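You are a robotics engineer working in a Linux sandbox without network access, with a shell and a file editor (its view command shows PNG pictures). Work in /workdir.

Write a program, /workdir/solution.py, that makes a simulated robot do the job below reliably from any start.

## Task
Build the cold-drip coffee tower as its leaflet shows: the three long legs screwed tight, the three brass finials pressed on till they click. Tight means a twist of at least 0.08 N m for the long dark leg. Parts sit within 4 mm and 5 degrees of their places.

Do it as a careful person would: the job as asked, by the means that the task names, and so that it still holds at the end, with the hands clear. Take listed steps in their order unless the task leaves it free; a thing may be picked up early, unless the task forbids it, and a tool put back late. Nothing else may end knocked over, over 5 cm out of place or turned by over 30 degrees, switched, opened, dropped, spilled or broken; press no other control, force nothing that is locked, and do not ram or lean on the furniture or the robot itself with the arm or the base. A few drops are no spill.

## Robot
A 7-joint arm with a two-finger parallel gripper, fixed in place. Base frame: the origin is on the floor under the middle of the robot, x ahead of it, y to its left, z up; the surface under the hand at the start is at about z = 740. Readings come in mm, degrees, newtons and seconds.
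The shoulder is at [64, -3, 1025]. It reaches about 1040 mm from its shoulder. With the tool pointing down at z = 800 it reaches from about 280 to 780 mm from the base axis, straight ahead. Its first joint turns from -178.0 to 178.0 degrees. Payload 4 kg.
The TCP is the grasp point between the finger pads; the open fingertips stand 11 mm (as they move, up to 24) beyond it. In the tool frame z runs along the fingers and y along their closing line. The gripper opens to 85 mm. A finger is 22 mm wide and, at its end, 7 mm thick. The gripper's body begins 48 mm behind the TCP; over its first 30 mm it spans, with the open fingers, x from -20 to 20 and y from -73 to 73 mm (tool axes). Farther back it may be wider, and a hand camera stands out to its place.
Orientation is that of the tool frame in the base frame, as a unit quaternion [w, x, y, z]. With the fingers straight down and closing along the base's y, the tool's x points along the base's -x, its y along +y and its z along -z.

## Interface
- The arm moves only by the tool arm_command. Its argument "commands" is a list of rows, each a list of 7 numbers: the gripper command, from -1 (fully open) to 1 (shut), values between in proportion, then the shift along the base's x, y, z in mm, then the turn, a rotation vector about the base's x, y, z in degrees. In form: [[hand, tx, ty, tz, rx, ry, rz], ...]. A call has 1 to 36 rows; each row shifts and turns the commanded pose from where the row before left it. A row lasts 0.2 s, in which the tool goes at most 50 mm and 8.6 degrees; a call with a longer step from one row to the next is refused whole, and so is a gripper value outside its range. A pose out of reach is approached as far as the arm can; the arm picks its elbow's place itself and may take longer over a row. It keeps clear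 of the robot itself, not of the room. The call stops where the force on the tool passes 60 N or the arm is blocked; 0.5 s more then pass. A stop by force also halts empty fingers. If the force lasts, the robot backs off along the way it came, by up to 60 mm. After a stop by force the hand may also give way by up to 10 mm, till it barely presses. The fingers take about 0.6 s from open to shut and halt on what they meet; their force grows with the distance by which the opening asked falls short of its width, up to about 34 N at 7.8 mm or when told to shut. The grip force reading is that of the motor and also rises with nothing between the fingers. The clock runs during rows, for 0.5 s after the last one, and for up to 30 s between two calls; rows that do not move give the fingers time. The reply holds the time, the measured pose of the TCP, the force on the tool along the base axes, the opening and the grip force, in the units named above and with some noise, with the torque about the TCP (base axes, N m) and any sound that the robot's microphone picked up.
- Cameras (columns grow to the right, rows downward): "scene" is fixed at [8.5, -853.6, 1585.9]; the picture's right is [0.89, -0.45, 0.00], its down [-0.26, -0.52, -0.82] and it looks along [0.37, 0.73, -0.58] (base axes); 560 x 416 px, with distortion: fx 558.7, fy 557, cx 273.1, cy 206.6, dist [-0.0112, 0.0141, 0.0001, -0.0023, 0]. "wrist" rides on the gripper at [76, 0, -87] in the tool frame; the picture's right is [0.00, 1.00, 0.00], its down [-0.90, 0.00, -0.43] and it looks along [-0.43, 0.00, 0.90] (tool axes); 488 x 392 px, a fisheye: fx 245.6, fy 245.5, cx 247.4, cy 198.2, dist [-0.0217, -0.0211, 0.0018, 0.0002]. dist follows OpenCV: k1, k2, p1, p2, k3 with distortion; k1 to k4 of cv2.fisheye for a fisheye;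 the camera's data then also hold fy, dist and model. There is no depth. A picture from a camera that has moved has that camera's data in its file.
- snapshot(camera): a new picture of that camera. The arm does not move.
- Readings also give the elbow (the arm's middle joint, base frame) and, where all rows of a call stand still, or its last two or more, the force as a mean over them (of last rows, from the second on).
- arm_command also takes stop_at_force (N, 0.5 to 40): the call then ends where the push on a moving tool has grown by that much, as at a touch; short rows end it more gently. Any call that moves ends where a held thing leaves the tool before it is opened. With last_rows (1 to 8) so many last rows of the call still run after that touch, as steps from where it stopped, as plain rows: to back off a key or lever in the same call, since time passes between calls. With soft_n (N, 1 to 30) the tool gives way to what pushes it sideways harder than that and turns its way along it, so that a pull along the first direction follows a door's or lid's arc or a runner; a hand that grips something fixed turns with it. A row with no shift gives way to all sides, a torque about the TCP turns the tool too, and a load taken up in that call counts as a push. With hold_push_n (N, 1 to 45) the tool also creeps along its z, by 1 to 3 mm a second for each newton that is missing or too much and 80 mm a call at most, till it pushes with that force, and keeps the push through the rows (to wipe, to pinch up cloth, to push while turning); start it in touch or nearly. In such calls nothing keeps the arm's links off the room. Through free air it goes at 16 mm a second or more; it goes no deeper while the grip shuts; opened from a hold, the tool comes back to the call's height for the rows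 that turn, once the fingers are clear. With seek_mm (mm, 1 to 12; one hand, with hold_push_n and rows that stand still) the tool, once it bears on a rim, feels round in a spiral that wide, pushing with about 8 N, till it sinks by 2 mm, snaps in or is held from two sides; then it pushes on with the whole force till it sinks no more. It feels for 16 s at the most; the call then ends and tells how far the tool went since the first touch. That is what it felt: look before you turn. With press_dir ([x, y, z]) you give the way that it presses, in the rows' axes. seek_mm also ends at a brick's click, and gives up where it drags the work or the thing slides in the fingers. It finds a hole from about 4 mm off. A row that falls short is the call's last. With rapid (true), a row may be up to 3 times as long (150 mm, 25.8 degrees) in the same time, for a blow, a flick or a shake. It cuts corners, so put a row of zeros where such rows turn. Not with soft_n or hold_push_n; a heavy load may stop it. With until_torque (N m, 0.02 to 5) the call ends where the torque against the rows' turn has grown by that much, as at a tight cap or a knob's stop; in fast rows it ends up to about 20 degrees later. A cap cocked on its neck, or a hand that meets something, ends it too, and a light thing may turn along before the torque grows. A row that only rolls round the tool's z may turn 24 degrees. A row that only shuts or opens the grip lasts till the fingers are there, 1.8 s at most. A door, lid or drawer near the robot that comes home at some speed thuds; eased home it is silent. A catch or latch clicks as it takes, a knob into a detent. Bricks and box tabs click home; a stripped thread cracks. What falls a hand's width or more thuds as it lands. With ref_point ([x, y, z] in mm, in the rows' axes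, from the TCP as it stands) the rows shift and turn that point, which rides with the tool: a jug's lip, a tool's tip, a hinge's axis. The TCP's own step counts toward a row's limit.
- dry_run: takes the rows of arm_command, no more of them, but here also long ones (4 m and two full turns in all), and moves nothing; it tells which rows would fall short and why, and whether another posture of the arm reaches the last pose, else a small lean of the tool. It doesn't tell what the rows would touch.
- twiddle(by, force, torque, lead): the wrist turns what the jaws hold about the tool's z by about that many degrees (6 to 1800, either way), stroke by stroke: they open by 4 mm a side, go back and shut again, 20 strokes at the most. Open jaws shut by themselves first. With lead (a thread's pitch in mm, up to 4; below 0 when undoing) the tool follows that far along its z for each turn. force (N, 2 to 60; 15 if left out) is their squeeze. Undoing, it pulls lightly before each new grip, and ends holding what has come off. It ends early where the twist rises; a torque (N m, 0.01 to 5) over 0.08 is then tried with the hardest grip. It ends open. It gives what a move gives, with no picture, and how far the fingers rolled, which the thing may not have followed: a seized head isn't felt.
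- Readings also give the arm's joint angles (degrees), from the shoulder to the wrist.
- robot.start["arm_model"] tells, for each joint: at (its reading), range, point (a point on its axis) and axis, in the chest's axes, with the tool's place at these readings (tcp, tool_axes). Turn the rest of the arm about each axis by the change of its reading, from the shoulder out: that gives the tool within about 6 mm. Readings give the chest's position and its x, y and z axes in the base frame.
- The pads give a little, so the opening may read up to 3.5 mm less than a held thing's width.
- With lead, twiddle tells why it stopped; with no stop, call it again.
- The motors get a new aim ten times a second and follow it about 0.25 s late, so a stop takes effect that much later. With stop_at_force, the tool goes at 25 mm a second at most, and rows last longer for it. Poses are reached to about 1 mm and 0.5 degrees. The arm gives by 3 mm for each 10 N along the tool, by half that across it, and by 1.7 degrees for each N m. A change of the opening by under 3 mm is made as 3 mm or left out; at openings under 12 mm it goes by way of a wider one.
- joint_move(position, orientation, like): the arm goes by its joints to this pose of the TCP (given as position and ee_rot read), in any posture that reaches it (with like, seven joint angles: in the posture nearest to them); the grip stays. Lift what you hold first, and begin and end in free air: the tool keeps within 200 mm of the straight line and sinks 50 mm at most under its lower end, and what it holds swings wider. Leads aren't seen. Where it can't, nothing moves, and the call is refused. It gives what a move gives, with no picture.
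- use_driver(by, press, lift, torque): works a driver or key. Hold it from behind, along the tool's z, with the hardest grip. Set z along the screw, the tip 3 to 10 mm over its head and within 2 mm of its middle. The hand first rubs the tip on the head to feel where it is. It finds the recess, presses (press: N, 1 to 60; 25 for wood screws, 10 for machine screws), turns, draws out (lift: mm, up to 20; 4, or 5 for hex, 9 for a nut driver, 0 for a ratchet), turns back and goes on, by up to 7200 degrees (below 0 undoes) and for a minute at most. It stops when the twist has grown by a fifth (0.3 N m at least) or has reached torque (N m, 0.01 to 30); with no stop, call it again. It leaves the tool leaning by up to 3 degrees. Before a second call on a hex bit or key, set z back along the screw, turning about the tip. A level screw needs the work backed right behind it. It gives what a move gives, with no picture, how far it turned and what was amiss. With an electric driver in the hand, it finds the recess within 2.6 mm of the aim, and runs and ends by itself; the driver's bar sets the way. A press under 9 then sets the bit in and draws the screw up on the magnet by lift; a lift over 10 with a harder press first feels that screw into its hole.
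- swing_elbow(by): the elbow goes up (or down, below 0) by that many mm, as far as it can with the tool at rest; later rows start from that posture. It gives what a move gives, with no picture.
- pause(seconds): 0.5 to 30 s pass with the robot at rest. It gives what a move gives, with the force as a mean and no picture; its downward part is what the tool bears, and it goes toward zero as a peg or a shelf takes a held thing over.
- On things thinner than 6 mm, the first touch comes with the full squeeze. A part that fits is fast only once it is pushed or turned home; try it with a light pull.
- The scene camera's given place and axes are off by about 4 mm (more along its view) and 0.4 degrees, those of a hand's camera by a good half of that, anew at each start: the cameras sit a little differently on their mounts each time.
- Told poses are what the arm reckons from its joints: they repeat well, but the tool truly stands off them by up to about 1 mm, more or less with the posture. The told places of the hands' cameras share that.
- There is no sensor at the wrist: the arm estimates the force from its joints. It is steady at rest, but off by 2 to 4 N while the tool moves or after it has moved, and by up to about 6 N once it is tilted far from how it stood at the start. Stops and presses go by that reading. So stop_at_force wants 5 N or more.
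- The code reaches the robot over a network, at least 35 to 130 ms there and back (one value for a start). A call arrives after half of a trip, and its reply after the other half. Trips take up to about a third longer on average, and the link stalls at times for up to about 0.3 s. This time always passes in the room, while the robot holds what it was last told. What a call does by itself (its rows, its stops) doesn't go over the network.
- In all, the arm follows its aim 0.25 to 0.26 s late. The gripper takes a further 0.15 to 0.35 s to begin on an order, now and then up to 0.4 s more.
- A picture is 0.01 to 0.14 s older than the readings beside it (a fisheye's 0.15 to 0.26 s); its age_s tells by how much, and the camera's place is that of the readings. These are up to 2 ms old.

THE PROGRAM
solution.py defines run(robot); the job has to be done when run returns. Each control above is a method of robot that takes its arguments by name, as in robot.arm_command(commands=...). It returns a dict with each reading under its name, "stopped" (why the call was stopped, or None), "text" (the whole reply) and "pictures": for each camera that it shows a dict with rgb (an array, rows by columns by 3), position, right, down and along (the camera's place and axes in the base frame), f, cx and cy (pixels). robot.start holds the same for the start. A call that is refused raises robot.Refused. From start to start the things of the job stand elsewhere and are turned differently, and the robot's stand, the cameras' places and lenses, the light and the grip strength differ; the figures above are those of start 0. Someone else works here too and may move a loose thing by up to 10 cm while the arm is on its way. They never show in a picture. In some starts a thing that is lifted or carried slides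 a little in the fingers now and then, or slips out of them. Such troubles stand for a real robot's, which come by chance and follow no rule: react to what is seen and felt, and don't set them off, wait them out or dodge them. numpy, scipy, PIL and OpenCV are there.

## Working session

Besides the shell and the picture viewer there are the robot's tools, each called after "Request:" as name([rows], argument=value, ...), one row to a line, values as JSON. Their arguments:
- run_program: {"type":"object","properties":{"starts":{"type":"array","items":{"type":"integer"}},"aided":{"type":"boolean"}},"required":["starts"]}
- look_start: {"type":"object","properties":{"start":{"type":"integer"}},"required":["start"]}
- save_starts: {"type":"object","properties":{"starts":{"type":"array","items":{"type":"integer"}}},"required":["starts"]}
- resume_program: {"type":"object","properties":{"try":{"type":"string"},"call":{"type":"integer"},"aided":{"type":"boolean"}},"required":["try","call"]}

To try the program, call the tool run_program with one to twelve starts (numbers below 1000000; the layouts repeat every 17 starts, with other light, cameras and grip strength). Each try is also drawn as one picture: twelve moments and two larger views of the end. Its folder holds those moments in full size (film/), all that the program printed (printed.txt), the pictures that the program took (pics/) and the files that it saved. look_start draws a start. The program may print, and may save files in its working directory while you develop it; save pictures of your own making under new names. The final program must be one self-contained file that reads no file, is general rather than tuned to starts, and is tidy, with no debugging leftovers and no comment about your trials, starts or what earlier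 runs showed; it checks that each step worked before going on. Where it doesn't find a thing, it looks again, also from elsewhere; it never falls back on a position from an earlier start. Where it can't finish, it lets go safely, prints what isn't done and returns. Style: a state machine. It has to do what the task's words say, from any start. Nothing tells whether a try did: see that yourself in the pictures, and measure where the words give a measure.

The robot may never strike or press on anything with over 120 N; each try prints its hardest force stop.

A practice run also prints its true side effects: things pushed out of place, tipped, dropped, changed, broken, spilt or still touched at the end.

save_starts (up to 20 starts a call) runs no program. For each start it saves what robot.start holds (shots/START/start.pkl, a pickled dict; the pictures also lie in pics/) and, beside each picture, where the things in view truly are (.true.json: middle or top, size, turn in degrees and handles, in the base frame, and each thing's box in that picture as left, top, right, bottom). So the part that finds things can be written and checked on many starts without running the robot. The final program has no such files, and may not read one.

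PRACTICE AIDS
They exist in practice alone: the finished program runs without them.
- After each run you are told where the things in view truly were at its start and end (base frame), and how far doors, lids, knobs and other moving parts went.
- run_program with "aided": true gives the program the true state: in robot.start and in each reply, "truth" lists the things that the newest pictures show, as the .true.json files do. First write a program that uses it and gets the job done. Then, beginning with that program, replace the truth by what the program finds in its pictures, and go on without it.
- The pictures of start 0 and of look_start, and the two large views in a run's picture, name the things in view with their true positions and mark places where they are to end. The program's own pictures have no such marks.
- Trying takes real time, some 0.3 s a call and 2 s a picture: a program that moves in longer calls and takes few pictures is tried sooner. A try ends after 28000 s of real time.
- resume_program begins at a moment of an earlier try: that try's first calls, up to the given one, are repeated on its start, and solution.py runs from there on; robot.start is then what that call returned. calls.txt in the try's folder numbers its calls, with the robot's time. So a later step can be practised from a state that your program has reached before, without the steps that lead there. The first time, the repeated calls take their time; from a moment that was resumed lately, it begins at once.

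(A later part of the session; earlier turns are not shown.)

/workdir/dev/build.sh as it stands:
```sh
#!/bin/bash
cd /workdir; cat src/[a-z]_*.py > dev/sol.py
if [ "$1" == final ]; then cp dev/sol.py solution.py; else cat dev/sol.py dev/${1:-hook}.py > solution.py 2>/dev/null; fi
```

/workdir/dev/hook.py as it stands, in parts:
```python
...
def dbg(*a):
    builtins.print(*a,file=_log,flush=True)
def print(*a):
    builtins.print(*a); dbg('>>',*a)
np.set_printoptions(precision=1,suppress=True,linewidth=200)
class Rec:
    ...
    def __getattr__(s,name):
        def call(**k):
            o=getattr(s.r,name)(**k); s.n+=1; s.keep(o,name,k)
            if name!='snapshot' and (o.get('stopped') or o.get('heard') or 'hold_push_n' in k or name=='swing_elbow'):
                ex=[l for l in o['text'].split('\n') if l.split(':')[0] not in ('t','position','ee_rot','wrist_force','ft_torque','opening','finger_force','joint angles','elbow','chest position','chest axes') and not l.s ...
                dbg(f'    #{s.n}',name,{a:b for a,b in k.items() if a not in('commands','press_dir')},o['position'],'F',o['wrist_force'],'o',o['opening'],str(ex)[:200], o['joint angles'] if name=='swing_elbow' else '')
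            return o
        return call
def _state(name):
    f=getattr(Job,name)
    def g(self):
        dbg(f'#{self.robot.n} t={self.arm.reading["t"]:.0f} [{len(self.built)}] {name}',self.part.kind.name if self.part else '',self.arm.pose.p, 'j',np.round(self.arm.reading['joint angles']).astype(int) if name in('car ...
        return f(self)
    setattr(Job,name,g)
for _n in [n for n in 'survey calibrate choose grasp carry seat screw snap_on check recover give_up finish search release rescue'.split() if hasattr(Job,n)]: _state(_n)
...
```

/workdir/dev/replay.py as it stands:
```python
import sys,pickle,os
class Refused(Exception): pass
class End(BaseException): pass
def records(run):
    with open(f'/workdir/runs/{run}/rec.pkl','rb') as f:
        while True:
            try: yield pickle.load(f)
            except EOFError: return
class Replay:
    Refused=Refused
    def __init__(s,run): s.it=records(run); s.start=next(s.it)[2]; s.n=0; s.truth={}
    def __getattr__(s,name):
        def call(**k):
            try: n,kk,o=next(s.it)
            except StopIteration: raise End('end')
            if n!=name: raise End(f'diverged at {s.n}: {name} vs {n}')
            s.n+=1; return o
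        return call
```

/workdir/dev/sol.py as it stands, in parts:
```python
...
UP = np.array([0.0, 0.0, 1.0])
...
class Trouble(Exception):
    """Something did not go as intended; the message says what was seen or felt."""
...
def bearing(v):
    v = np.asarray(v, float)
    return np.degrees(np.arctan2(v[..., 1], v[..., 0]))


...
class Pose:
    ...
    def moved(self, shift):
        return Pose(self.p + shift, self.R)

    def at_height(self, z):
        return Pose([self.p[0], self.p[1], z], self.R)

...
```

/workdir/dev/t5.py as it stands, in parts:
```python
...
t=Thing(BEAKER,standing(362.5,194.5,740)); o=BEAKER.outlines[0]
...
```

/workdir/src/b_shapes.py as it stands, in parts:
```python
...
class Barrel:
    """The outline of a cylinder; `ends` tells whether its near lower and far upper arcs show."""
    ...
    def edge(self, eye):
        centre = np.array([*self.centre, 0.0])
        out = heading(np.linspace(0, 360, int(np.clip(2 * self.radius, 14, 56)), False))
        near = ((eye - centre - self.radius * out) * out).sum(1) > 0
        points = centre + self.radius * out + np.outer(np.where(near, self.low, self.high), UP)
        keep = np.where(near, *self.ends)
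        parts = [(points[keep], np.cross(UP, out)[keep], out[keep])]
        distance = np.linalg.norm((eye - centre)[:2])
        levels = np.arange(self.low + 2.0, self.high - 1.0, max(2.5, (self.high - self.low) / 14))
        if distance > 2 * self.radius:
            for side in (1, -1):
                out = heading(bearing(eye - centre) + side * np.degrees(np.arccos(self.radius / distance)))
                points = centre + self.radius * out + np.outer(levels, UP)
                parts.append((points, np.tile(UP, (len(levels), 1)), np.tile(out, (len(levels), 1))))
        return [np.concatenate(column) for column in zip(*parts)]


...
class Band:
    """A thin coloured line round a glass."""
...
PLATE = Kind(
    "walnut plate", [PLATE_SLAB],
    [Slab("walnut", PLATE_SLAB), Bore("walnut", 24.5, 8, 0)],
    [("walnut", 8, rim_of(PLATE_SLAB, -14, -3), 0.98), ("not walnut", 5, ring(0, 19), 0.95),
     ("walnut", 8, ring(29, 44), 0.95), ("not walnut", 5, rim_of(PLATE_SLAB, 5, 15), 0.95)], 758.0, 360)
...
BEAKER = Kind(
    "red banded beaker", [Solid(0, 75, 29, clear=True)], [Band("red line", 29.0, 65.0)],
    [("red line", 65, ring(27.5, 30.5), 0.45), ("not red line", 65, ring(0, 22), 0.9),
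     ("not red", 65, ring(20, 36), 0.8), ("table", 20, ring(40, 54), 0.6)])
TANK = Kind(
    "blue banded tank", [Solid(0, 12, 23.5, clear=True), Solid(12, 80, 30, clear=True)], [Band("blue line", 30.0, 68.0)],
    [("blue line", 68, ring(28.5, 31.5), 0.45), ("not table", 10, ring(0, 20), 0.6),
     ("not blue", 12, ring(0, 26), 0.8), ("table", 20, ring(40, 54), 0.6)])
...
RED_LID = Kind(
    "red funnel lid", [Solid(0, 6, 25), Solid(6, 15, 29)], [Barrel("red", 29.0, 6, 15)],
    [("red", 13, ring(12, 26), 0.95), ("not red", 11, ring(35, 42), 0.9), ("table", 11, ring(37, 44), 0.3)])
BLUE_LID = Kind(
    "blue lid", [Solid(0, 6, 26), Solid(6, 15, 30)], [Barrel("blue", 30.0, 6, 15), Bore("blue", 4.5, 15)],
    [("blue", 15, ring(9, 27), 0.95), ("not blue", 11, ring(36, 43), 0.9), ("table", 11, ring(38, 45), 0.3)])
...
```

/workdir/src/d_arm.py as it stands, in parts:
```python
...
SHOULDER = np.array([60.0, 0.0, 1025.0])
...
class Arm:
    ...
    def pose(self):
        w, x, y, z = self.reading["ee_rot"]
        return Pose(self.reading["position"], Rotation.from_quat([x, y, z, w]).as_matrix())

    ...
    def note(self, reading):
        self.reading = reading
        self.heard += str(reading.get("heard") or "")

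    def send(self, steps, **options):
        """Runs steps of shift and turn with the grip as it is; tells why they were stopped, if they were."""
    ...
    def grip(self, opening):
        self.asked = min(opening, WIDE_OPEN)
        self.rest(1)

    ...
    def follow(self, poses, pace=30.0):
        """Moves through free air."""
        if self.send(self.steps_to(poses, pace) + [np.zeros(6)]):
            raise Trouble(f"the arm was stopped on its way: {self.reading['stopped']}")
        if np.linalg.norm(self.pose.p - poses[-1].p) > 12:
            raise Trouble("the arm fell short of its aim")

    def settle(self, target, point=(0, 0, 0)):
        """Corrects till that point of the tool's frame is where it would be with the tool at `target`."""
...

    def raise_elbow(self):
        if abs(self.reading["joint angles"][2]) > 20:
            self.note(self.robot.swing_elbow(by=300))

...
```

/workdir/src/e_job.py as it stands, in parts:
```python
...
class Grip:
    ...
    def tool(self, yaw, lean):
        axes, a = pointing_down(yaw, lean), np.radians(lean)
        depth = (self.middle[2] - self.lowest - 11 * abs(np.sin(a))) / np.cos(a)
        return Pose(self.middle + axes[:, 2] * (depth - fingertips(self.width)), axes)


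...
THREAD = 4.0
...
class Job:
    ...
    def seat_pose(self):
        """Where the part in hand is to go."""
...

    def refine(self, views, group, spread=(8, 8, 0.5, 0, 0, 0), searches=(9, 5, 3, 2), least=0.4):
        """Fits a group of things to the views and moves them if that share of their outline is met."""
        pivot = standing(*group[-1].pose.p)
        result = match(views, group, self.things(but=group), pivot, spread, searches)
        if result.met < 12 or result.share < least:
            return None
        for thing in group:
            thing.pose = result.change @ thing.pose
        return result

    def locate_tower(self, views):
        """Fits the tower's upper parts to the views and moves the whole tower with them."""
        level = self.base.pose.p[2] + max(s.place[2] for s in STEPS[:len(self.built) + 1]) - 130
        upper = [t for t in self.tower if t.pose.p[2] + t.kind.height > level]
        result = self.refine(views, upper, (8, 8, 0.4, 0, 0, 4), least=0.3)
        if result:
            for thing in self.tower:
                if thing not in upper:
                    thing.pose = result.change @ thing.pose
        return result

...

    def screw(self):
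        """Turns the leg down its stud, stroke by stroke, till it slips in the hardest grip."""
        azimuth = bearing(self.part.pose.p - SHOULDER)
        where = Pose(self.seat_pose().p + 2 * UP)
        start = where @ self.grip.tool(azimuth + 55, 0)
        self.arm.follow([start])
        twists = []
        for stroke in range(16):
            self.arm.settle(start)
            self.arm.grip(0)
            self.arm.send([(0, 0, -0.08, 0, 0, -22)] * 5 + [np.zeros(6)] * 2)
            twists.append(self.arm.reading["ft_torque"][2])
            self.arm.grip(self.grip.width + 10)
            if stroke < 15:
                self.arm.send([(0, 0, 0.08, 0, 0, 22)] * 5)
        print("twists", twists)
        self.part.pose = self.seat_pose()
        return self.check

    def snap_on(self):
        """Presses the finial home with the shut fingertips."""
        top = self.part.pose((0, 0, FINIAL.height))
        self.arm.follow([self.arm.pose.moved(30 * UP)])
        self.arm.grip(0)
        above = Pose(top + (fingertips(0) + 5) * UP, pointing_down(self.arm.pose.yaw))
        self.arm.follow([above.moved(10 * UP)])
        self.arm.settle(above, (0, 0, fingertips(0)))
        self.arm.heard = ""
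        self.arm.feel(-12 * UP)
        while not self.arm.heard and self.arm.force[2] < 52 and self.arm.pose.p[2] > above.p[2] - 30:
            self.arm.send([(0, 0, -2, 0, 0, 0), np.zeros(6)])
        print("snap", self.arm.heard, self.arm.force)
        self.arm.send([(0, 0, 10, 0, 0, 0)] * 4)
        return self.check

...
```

```bash
cd /workdir; python - <<'E'
s=open('src/b_shapes.py').read()
s=s.replace("levels = np.arange(self.low + 2.0, self.high - 1.0, max(2.5, (self.high - self.low) / 14))","levels = np.linspace(self.low, self.high, int(min((self.high - self.low) / 2.5, 14)) + 2)[1:-1]")
s=s.replace('Band("red line", 29.0, 65.0)','Band("red line", 29.0, 61.2)').replace('("red line", 65,','("red line", 61,').replace('red line", 65,','red line", 61,').replace('("not red", 65','("not red", 61')
s=s.replace('Band("blue line", 30.0, 68.0)','Band("blue line", 29.9, 66.2)').replace('("blue line", 68','("blue line", 66')
s=s.replace('[Barrel("red", 29.0, 6, 15)]','[Barrel("red", 29.0, 10, 15)]').replace('Barrel("blue", 30.0, 6, 15)','Barrel("blue", 30.0, 12, 15)')
open('src/b_shapes.py','w').write(s)
s=open('src/d_arm.py').read()
s=s.replace('''    def raise_elbow(self):''','''    def twiddle(self, angle, torque):
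        """Turns what stands between the fingers down its thread; tells how far, and whether the twist rose."""
        self.note(self.robot.twiddle(by=angle, force=20, torque=torque, lead=1.0))
        self.asked = self.opening
        return self.reading["fingers rolled"], "twist" in str(self.reading["stopped"])

    def raise_elbow(self):''')
open('src/d_arm.py','w').write(s)
s=open('src/e_job.py').read()
a=s.index('    def screw(self):'); b=s.index('    def snap_on')
s=s[:a]+'''    def screw(self):
        """Turns the leg down its stud till the twist rises, then nips it up till it slips in the hardest grip."""
        seat = self.seat_pose()
        start = Pose(seat.p) @ self.grip.tool(bearing(seat.p - SHOULDER) + 60, 0)
        turned = 0.0
        for _ in range(7):
            self.arm.follow([start.moved(max(THREAD - turned / 360, 0) * UP)])
            self.arm.settle(start.at_height(self.arm.pose.p[2]))
            rolled, tight = self.arm.twiddle(520, 0.14)
            turned += rolled
            if tight and turned > 1100:
                break
        else:
            raise Trouble("the leg does not come tight")
        self.arm.grip(0)
        self.arm.send([(0, 0, 0, 0, 0, -4)] * 6 + [np.zeros(6)] * 2)
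        print("nip", turned, self.arm.reading["ft_torque"][2])
        self.arm.grip(self.grip.width + 10)
        self.part.pose = seat
        return self.check

'''+s[b:]
s=s.replace("searches=(9, 5, 3, 2), least=0.4)","searches=(9, 5, 3, 2), least=0.2)").replace("(8, 8, 0.4, 0, 0, 4), least=0.3)","(8, 8, 0.4, 0, 0, 4), least=0.2)")
open('src/e_job.py','w').write(s)
s=open('dev/hook.py').read()
s=s.replace("name=='swing_elbow'):","name=='twiddle'):").replace("o['joint angles'] if name=='swing_elbow' else '')","np.round(o['joint angles']) if name=='twiddle' else '')")
s=s.replace("str(ex)[:200]","str(ex).replace('the force on the tool changed by as much as was asked','touch').split('; the commanded pose')[0][:200]")
s=s.replace('''def _state(name):''','''TN={'long leg':'long dark leg','short post':'short black post','filter disc':'stalked filter disc','blue lid':'blue tank lid'}
def true_of(job,t):
    c=t.pose((0,0,t.kind.height/2)) if t.kind is not PLATE else t.pose((11.7,0,4))
    L=[x for x in job.robot.truth if x['name']==TN.get(t.kind.name,t.kind.name)]
    if not L: return ''
    x=min(L,key=lambda x:np.linalg.norm(x['centre']-c)); return f"true-est {x['centre']-c} z {x['foot_top_z']} tilt {x['tilt']}"
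def _state(name):''')
s=s.replace("        return f(self)\n","        r=f(self)\n        if name=='check' and self.part: dbg('   ',true_of(self,self.part))\n        return r\n")
open('dev/hook.py','w').write(s)
E
dev/build.sh; cd dev; python t5.py | tail -6; python - <<'E'
from replay import records
import pickle
for n,k,o in records('014_start0'):
    if n=='arm_command': print(o.keys()); break
E
grep -h "fingers rolled" -r /workdir/runs/004_start0/* | head -2
```

```text
red banded beaker met 119/120 swell 0.00 Band.radius=29.07±0.21 Band.height=60.40±1.06 per outline ['119/120']
[361.46 193.6  740.  ] 17
blue banded tank met 387/412 swell 0.00 Band.radius=29.67±0.10 Band.height=66.39±0.30 per outline ['387/409']
    [-0.82 -1.55  0.  ] 13
filter disc met 533/539 swell -0.06 Barrel.radius=19.42±0.29 Barrel.low=3.78±0.43 Barrel.high=3.93±0.40 per outline ['533/539']
    [-0.09 -0.04  0.  ] 16
dict_keys(['stopped', 'text', 't', 'position', 'ee_rot', 'wrist_force', 'ft_torque', 'opening', 'finger_force', 'joint angles', 'elbow', "joints allow a turn about the tool's z of", 'chest position', 'chest axes', 'truth', 'pictures'])
    [-0.001, 0.866, -0.501, -0.004] ['mean force: [-0.21, -1.57, 1.22]', 'fingers rolled: 360.0', 'strokes: 4']
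    [0.0, 0.866, -0.501, -0.008] ['mean force: [0.01, -0.34, 1.07]', 'fingers rolled: 360.0', 'strokes: 4']Traceback (most recent call last):
  File "/workdir/dev/t5.py", line 13, in <module>
    o=K.outlines[0]; go(K,[(o,'radius'),(o,'low'),(o,'high')])
                     ~~^^^^^^^^^^^^^^^^^^^^^^^^^^^^^^^^^^^^^^^
  File "/workdir/dev/t5.py", line 10, in go
    p0=t.pose.p.copy(); fitdims([(near,t)],params); print('   ',t.pose.p-p0,len(near))
                        ~~~~~~~^^^^^^^^^^^^^^^^^^^
  File "/workdir/dev/lab.py", line 76, in fitdims
    A=np.vstack(A);b=np.concatenate(b);x=np.zeros(M); pri=np.r_[np.full(N,3.),np.tile([5,5,zs,3],len(groups)),.3]**-2.
    return _nx.concatenate(arrs, 0, dtype=dtype, casting=casting)
           ~~~~~~~~~~~~~~~^^^^^^^^^^^^^^^^^^^^^^^^^^^^^^^^^^^^^^^
ValueError: need at least one array to concatenate
```

```bash
cd /workdir; python - <<'E'
s=open('dev/hook.py').read()
s=s.replace("    builtins.print(*a); dbg('>>',*a)","    dbg('>>',*a)")
open('dev/hook.py','w').write(s)
E
dev/build.sh
```

```text
(no output)
```

Request:
run_program(starts=[0,1,2,3,5,8], aided=true)

```text
start 0: the program ran to its end; ended at 975 s after 436 calls; force stops 0; side effects: none; picture: runs/015_start0/film.png
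truly, at the start (base frame, mm): walnut plate middle [385.0, 465.0, 762.0], turned -88.0 degrees; walnut plate middle [555.0, 470.0, 762.0], turned -88.0 degrees; short black post middle [587.0, 8.0, 806.0], turned -94.0 degrees; short black post middle [583.0, -47.0, 806.0], turned -94.0 degrees; short black post middle [580.0, -102.0, 806.0], turned -94.0 degrees; red banded beaker middle [362.0, 195.0, 777.0], turned 97.0 degrees; red funnel lid middle [372.0, -186.0, 747.0], turned 72.0 degrees; green flanged cylinder middle [458.0, 305.0, 769.0], turned 111.0 degrees; stalked filter disc middle [634.0, 105.0, 775.0], turned -26.0 degrees; blue banded tank middle [560.0, 342.0, 780.0], turned -13.0 degrees; blue tank lid middle [440.0, -94.0, 747.0], turned -66.0 degrees; valve pin middle [337.0, -9.0, 804.0], turned -118.0 degrees; long dark leg middle [657.0, 4.0, 824.0], turned -94.0 degrees; brass finial middle [291.0, -90.0, 750.0], turned 9.0 degrees; long dark leg middle [653.0, -51.0, 824.0], turned -94.0 degrees; brass finial middle [286.0, 94.0, 750.0], turned -138.0 degrees
truly, at the end (base frame, mm): walnut plate middle [487.0, 146.0, 882.0], turned -90.0 degrees; walnut plate middle [555.0, 470.0, 762.0], turned -88.0 degrees; short black post middle [587.0, 8.0, 806.0], turned -94.0 degrees; short black post middle [583.0, -47.0, 806.0], turned -94.0 degrees; short black post middle [580.0, -102.0, 806.0], turned -94.0 degrees; red banded beaker middle [476.0, 145.0, 800.0], turned 53.0 degrees; red funnel lid middle [476.0, 145.0, 839.0], turned 102.0 degrees; green flanged cylinder middle [475.0, 145.0, 895.0], turned 96.0 degrees; stalked filter disc middle [686.0, 61.0, 775.0], turned -27.0 degrees; blue banded tank middle [560.0, 342.0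, 780.0], turned -13.0 degrees; blue tank lid middle [440.0, -94.0, 747.0], turned -66.0 degrees; valve pin middle [337.0, -9.0, 804.0], turned -118.0 degrees; long dark leg middle [440.0, 85.0, 834.0], turned -79.0 degrees; brass finial middle [291.0, -90.0, 750.0], turned 9.0 degrees; long dark leg middle [533.0, 145.0, 834.0], turned -18.0 degrees; brass finial middle [286.0, 94.0, 750.0], turned -138.0 degrees

start 1: the program ran to its end; ended at 946 s after 417 calls; force stops 0; side effects: none; picture: runs/015_start1/film.png
truly, at the start (base frame, mm): walnut plate middle [420.0, 397.0, 762.0], turned -88.0 degrees; walnut plate middle [590.0, 403.0, 762.0], turned -88.0 degrees; short black post middle [565.0, -48.0, 806.0], turned -88.0 degrees; short black post middle [567.0, -103.0, 806.0], turned -88.0 degrees; short black post middle [569.0, -158.0, 806.0], turned -88.0 degrees; red banded beaker middle [398.0, 38.0, 777.0], turned 177.0 degrees; red funnel lid middle [337.0, -281.0, 747.0], turned 66.0 degrees; green flanged cylinder middle [693.0, 248.0, 769.0], turned -39.0 degrees; stalked filter disc middle [364.0, -112.0, 775.0], turned -173.0 degrees; blue banded tank middle [394.0, 251.0, 780.0], turned 169.0 degrees; blue tank lid middle [725.0, -128.0, 747.0], turned 26.0 degrees; valve pin middle [454.0, -81.0, 804.0], turned -99.0 degrees; long dark leg middle [634.0, -46.0, 824.0], turned -88.0 degrees; brass finial middle [340.0, 113.0, 750.0], turned -139.0 degrees; long dark leg middle [637.0, -101.0, 824.0], turned -88.0 degrees; brass finial middle [432.0, -223.0, 750.0], turned 161.0 degrees
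truly, at the end (base frame, mm): walnut plate middle [535.0, 95.0, 882.0], turned -91.0 degrees; walnut plate middle [590.0, 403.0, 762.0], turned -88.0 degrees; short black post middle [565.0, -49.0, 806.0], turned -88.0 degrees; short black post middle [567.0, -103.0, 806.0], turned -88.0 degrees; short black post middle [569.0, -158.0, 806.0], turned -88.0 degrees; red banded beaker middle [524.0, 96.0, 800.0], turned 150.0 degrees; red funnel lid middle [524.0, 97.0, 839.0], turned 110.0 degrees; green flanged cylinder middle [736.0, 16.0, 775.0], turned -43.0 degrees; stalked filter disc middle [364.0, -112.0, 775.0], turned -173.0 degrees; blue banded tank middle [394.0, 251.0, 780.0], turned 169.0 degrees; blue tank lid middle [725.0, -128.0, 747.0], turned 26.0 degrees; valve pin middle [454.0, -81.0, 804.0], turned -99.0 degrees; long dark leg middle [582.0, 95.0, 834.0], turned -13.0 degrees; brass finial middle [340.0, 113.0, 750.0], turned -139.0 degrees; long dark leg middle [489.0, 36.0, 834.0], turned -27.0 degrees; brass finial middle [432.0, -223.0, 750.0], turned 161.0 degrees

start 2: the program ran to its end; ended at 1283 s after 616 calls; force stops 0; side effects: none; picture: runs/015_start2/film.png
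truly, at the start (base frame, mm): walnut plate middle [321.0, 504.0, 762.0], turned -88.0 degrees; walnut plate middle [491.0, 511.0, 762.0], turned -88.0 degrees; short black post middle [503.0, 36.0, 806.0], turned -85.0 degrees; short black post middle [508.0, -19.0, 806.0], turned -85.0 degrees; short black post middle [513.0, -73.0, 806.0], turned -85.0 degrees; red banded beaker middle [349.0, 135.0, 777.0], turned -174.0 degrees; red funnel lid middle [491.0, -185.0, 747.0], turned -5.0 degrees; green flanged cylinder middle [576.0, 379.0, 769.0], turned -114.0 degrees; stalked filter disc middle [326.0, -144.0, 775.0], turned 161.0 degrees; blue banded tank middle [307.0, 369.0, 780.0], turned 57.0 degrees; blue tank lid middle [732.0, -149.0, 747.0], turned -60.0 degrees; valve pin middle [400.0, -22.0, 804.0], turned -118.0 degrees; long dark leg middle [573.0, 42.0, 824.0], turned -85.0 degrees; brass finial middle [414.0, 52.0, 750.0], turned 39.0 degrees; long dark leg middle [578.0, -12.0, 824.0], turned -85.0 degrees; brass finial middle [315.0, 274.0, 750.0], turned -146.0 degrees
truly, at the end (base frame, mm): walnut plate middle [486.0, 194.0, 882.0], turned -90.0 degrees; walnut plate middle [486.0, 195.0, 975.0], turned -90.0 degrees; short black post middle [532.0, 195.0, 938.0], turned -25.0 degrees; short black post middle [439.0, 135.0, 938.0], turned -10.0 degrees; short black post middle [440.0, 255.0, 938.0], turned -40.0 degrees; red banded beaker middle [475.0, 195.0, 800.0], turned 152.0 degrees; green flanged cylinder middle [474.0, 193.0, 895.0], turned -145.0 degrees; stalked filter disc middle [475.0, 193.0, 905.0], turned -138.0 degrees; blue banded tank middle [307.0, 369.0, 780.0], turned 57.0 degrees; blue tank lid middle [732.0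, -149.0, 747.0], turned -60.0 degrees; valve pin middle [400.0, -22.0, 804.0], turned -118.0 degrees; long dark leg middle [532.0, 195.0, 834.0], turned -10.0 degrees; brass finial middle [414.0, 52.0, 750.0], turned 39.0 degrees; long dark leg middle [439.0, 135.0, 834.0], turned -10.0 degrees; brass finial middle [315.0, 274.0, 750.0], turned -146.0 degrees; long dark leg middle [440.0, 255.0, 834.0], turned -54.0 degrees

start 3: the program crashed; ended at 1296 s after 644 calls; force stops 0; side effects: none; picture: runs/015_start3/film.png
truly, at the start (base frame, mm): walnut plate middle [462.0, 553.0, 762.0], turned -91.0 degrees; walnut plate middle [632.0, 550.0, 762.0], turned -91.0 degrees; short black post middle [592.0, 135.0, 806.0], turned -84.0 degrees; short black post middle [597.0, 81.0, 806.0], turned -84.0 degrees; short black post middle [603.0, 26.0, 806.0], turned -84.0 degrees; red banded beaker middle [463.0, 424.0, 777.0], turned 179.0 degrees; red funnel lid middle [398.0, -58.0, 747.0], turned -87.0 degrees; green flanged cylinder middle [422.0, 185.0, 769.0], turned -99.0 degrees; stalked filter disc middle [507.0, 64.0, 775.0], turned -122.0 degrees; blue banded tank middle [410.0, 284.0, 780.0], turned 158.0 degrees; blue tank lid middle [682.0, -64.0, 747.0], turned 143.0 degrees; valve pin middle [412.0, 70.0, 804.0], turned -97.0 degrees; long dark leg middle [662.0, 142.0, 824.0], turned -84.0 degrees; brass finial middle [814.0, 160.0, 750.0], turned 113.0 degrees; long dark leg middle [667.0, 88.0, 824.0], turned -84.0 degrees; brass finial middle [748.0, 343.0, 750.0], turned -172.0 degrees
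truly, at the end (base frame, mm): walnut plate middle [586.0, 295.0, 882.0], turned -90.0 degrees; walnut plate middle [586.0, 296.0, 975.0], turned -89.0 degrees; short black post middle [539.0, 355.0, 938.0], turned -99.0 degrees; short black post middle [540.0, 235.0, 938.0], turned -128.0 degrees; short black post middle [633.0, 296.0, 938.0], turned -129.0 degrees; red banded beaker middle [576.0, 295.0, 800.0], turned 136.0 degrees; green flanged cylinder middle [574.0, 295.0, 895.0], turned -128.0 degrees; stalked filter disc middle [575.0, 296.0, 905.0], turned -107.0 degrees; blue banded tank middle [410.0, 284.0, 780.0], turned 158.0 degrees; blue tank lid middle [682.0, -64.0, 747.0], turned 143.0 degrees; valve pin middle [412.0, 70.0, 804.0], turned -97.0 degrees; long dark leg middle [539.0, 355.0, 834.0], turned -69.0 degrees; brass finial middle [814.0, 160.0, 750.0], turned 113.0 degrees; long dark leg middle [633.0, 296.0, 834.0], turned -128.0 degrees; brass finial middle [748.0, 343.0, 750.0], turned -172.0 degrees; long dark leg middle [540.0, 235.0, 834.0], turned -54.0 degrees
Traceback (most recent call last):
  File "solution.py", line 1275, in run
    try: job.run()
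         ~~~~~~~^^
  File "solution.py", line 861, in run
    state = state()
  File "solution.py", line 1256, in g
    r=f(self)
  File "solution.py", line 1061, in choose
    if not self.refine([view], [self.part], (8, 8, 0.3, 0, 0, 4 * bool(self.part.kind.turns))):
           ~~~~~~~~~~~^^^^^^^^^^^^^^^^^^^^^^^^^^^^^^^^^^^^^^^^^^^^^^^^^^^^^^^^^^^^^^^^^^^^^^^^
  File "solution.py", line 930, in refine
    result = match(views, group, self.things(but=group), pivot, spread, searches)
  File "solution.py", line 1263, in match
    r=_match(views,things,others,pivot,spread,*a,**k); d=pivot.inverse()@r.change@pivot
  File "solution.py", line 580, in match
    slopes, offsets, step = np.vstack(slopes), np.concatenate(offsets), np.zeros(len(free))
                            ~~~~~~~~~^^^^^^^^
ValueError: need at least one array to concatenate

start 5: the program ran to its end; ended at 1385 s after 693 calls; force stops 0; side effects: none; picture: runs/015_start5/film.png
truly, at the start (base frame, mm): walnut plate middle [378.0, 504.0, 762.0], turned -86.0 degrees; walnut plate middle [548.0, 515.0, 762.0], turned -86.0 degrees; short black post middle [513.0, 13.0, 806.0], turned -91.0 degrees; short black post middle [512.0, -42.0, 806.0], turned -91.0 degrees; short black post middle [510.0, -97.0, 806.0], turned -91.0 degrees; red banded beaker middle [503.0, 360.0, 777.0], turned 71.0 degrees; red funnel lid middle [350.0, 118.0, 747.0], turned 116.0 degrees; green flanged cylinder middle [399.0, 209.0, 769.0], turned 8.0 degrees; stalked filter disc middle [596.0, -169.0, 775.0], turned -166.0 degrees; blue banded tank middle [409.0, 356.0, 780.0], turned 162.0 degrees; blue tank lid middle [425.0, -150.0, 747.0], turned -87.0 degrees; valve pin middle [413.0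, 1.0, 804.0], turned -63.0 degrees; long dark leg middle [582.0, 12.0, 824.0], turned -91.0 degrees; brass finial middle [429.0, 144.0, 750.0], turned -75.0 degrees; long dark leg middle [581.0, -43.0, 824.0], turned -91.0 degrees; brass finial middle [321.0, -139.0, 750.0], turned -115.0 degrees
truly, at the end (base frame, mm): walnut plate middle [536.0, 196.0, 882.0], turned -91.0 degrees; walnut plate middle [536.0, 196.0, 975.0], turned -91.0 degrees; short black post middle [489.0, 136.0, 938.0], turned -74.0 degrees; short black post middle [582.0, 195.0, 938.0], turned -15.0 degrees; short black post middle [490.0, 256.0, 938.0], turned -45.0 degrees; red banded beaker middle [524.0, 196.0, 800.0], turned 26.0 degrees; green flanged cylinder middle [525.0, 197.0, 895.0], turned -46.0 degrees; stalked filter disc middle [526.0, 198.0, 905.0], turned -118.0 degrees; blue banded tank middle [409.0, 356.0, 780.0], turned 162.0 degrees; blue tank lid middle [425.0, -150.0, 747.0], turned -87.0 degrees; valve pin middle [413.0, 1.0, 804.0], turned -63.0 degrees; long dark leg middle [582.0, 195.0, 834.0], turned -136.0 degrees; brass finial middle [429.0, 144.0, 750.0], turned -75.0 degrees; long dark leg middle [488.0, 136.0, 834.0], turned -16.0 degrees; brass finial middle [582.0, 195.0, 990.0], turned -131.0 degrees; long dark leg middle [490.0, 256.0, 834.0], turned -47.0 degrees

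start 8: the program ran to its end; ended at 1323 s after 632 calls; force stops 0; side effects: tower shelf is still touched; picture: runs/015_start8/film.png
truly, at the start (base frame, mm): walnut plate middle [706.0, 111.0, 762.0], turned -133.0 degrees; walnut plate middle [830.0, -5.0, 762.0], turned -133.0 degrees; short black post middle [493.0, -284.0, 806.0], turned -130.0 degrees; short black post middle [458.0, -326.0, 806.0], turned -130.0 degrees; short black post middle [423.0, -369.0, 806.0], turned -130.0 degrees; red banded beaker middle [406.0, -168.0, 777.0], turned -152.0 degrees; red funnel lid middle [616.0, -525.0, 747.0], turned -114.0 degrees; green flanged cylinder middle [660.0, -31.0, 769.0], turned 23.0 degrees; stalked filter disc middle [423.0, -498.0, 775.0], turned 6.0 degrees; blue banded tank middle [471.0, -42.0, 780.0], turned -38.0 degrees; blue tank lid middle [256.0, -405.0, 747.0], turned 131.0 degrees; valve pin middle [309.0, -219.0, 804.0], turned -158.0 degrees; long dark leg middle [547.0, -328.0, 824.0], turned -130.0 degrees; brass finial middle [506.0, -108.0, 750.0], turned -148.0 degrees; long dark leg middle [512.0, -371.0, 824.0], turned -130.0 degrees; brass finial middle [587.0, -441.0, 750.0], turned 12.0 degrees
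truly, at the end (base frame, mm): walnut plate middle [592.0, -175.0, 883.0], turned -137.0 degrees; walnut plate middle [586.0, -170.0, 992.0], turned -137.0 degrees; short black post middle [514.0, -179.0, 938.0], turned -100.0 degrees; short black post middle [623.0, -208.0, 939.0], turned -55.0 degrees; short black post middle [602.0, -98.0, 938.0], turned -100.0 degrees; red banded beaker middle [585.0, -167.0, 800.0], turned -168.0 degrees; red funnel lid middle [585.0, -167.0, 839.0], turned -55.0 degrees; green flanged cylinder middle [584.0, -166.0, 895.0], turned 7.0 degrees; stalked filter disc middle [585.0, -167.0, 905.0], turned 50.0 degrees; blue banded tank middle [471.0, -42.0, 780.0], turned -38.0 degrees; valve pin middle [309.0, -219.0, 804.0], turned -158.0 degrees; long dark leg middle [517.0, -182.0, 834.0], turned -116.0 degrees; brass finial middle [506.0, -108.0, 750.0], turned -148.0 degrees; long dark leg middle [624.0, -209.0, 834.0], turned -42.0 degrees; brass finial middle [587.0, -441.0, 750.0], turned 12.0 degrees; long dark leg middle [604.0, -100.0, 834.0], turned -101.0 degrees
```

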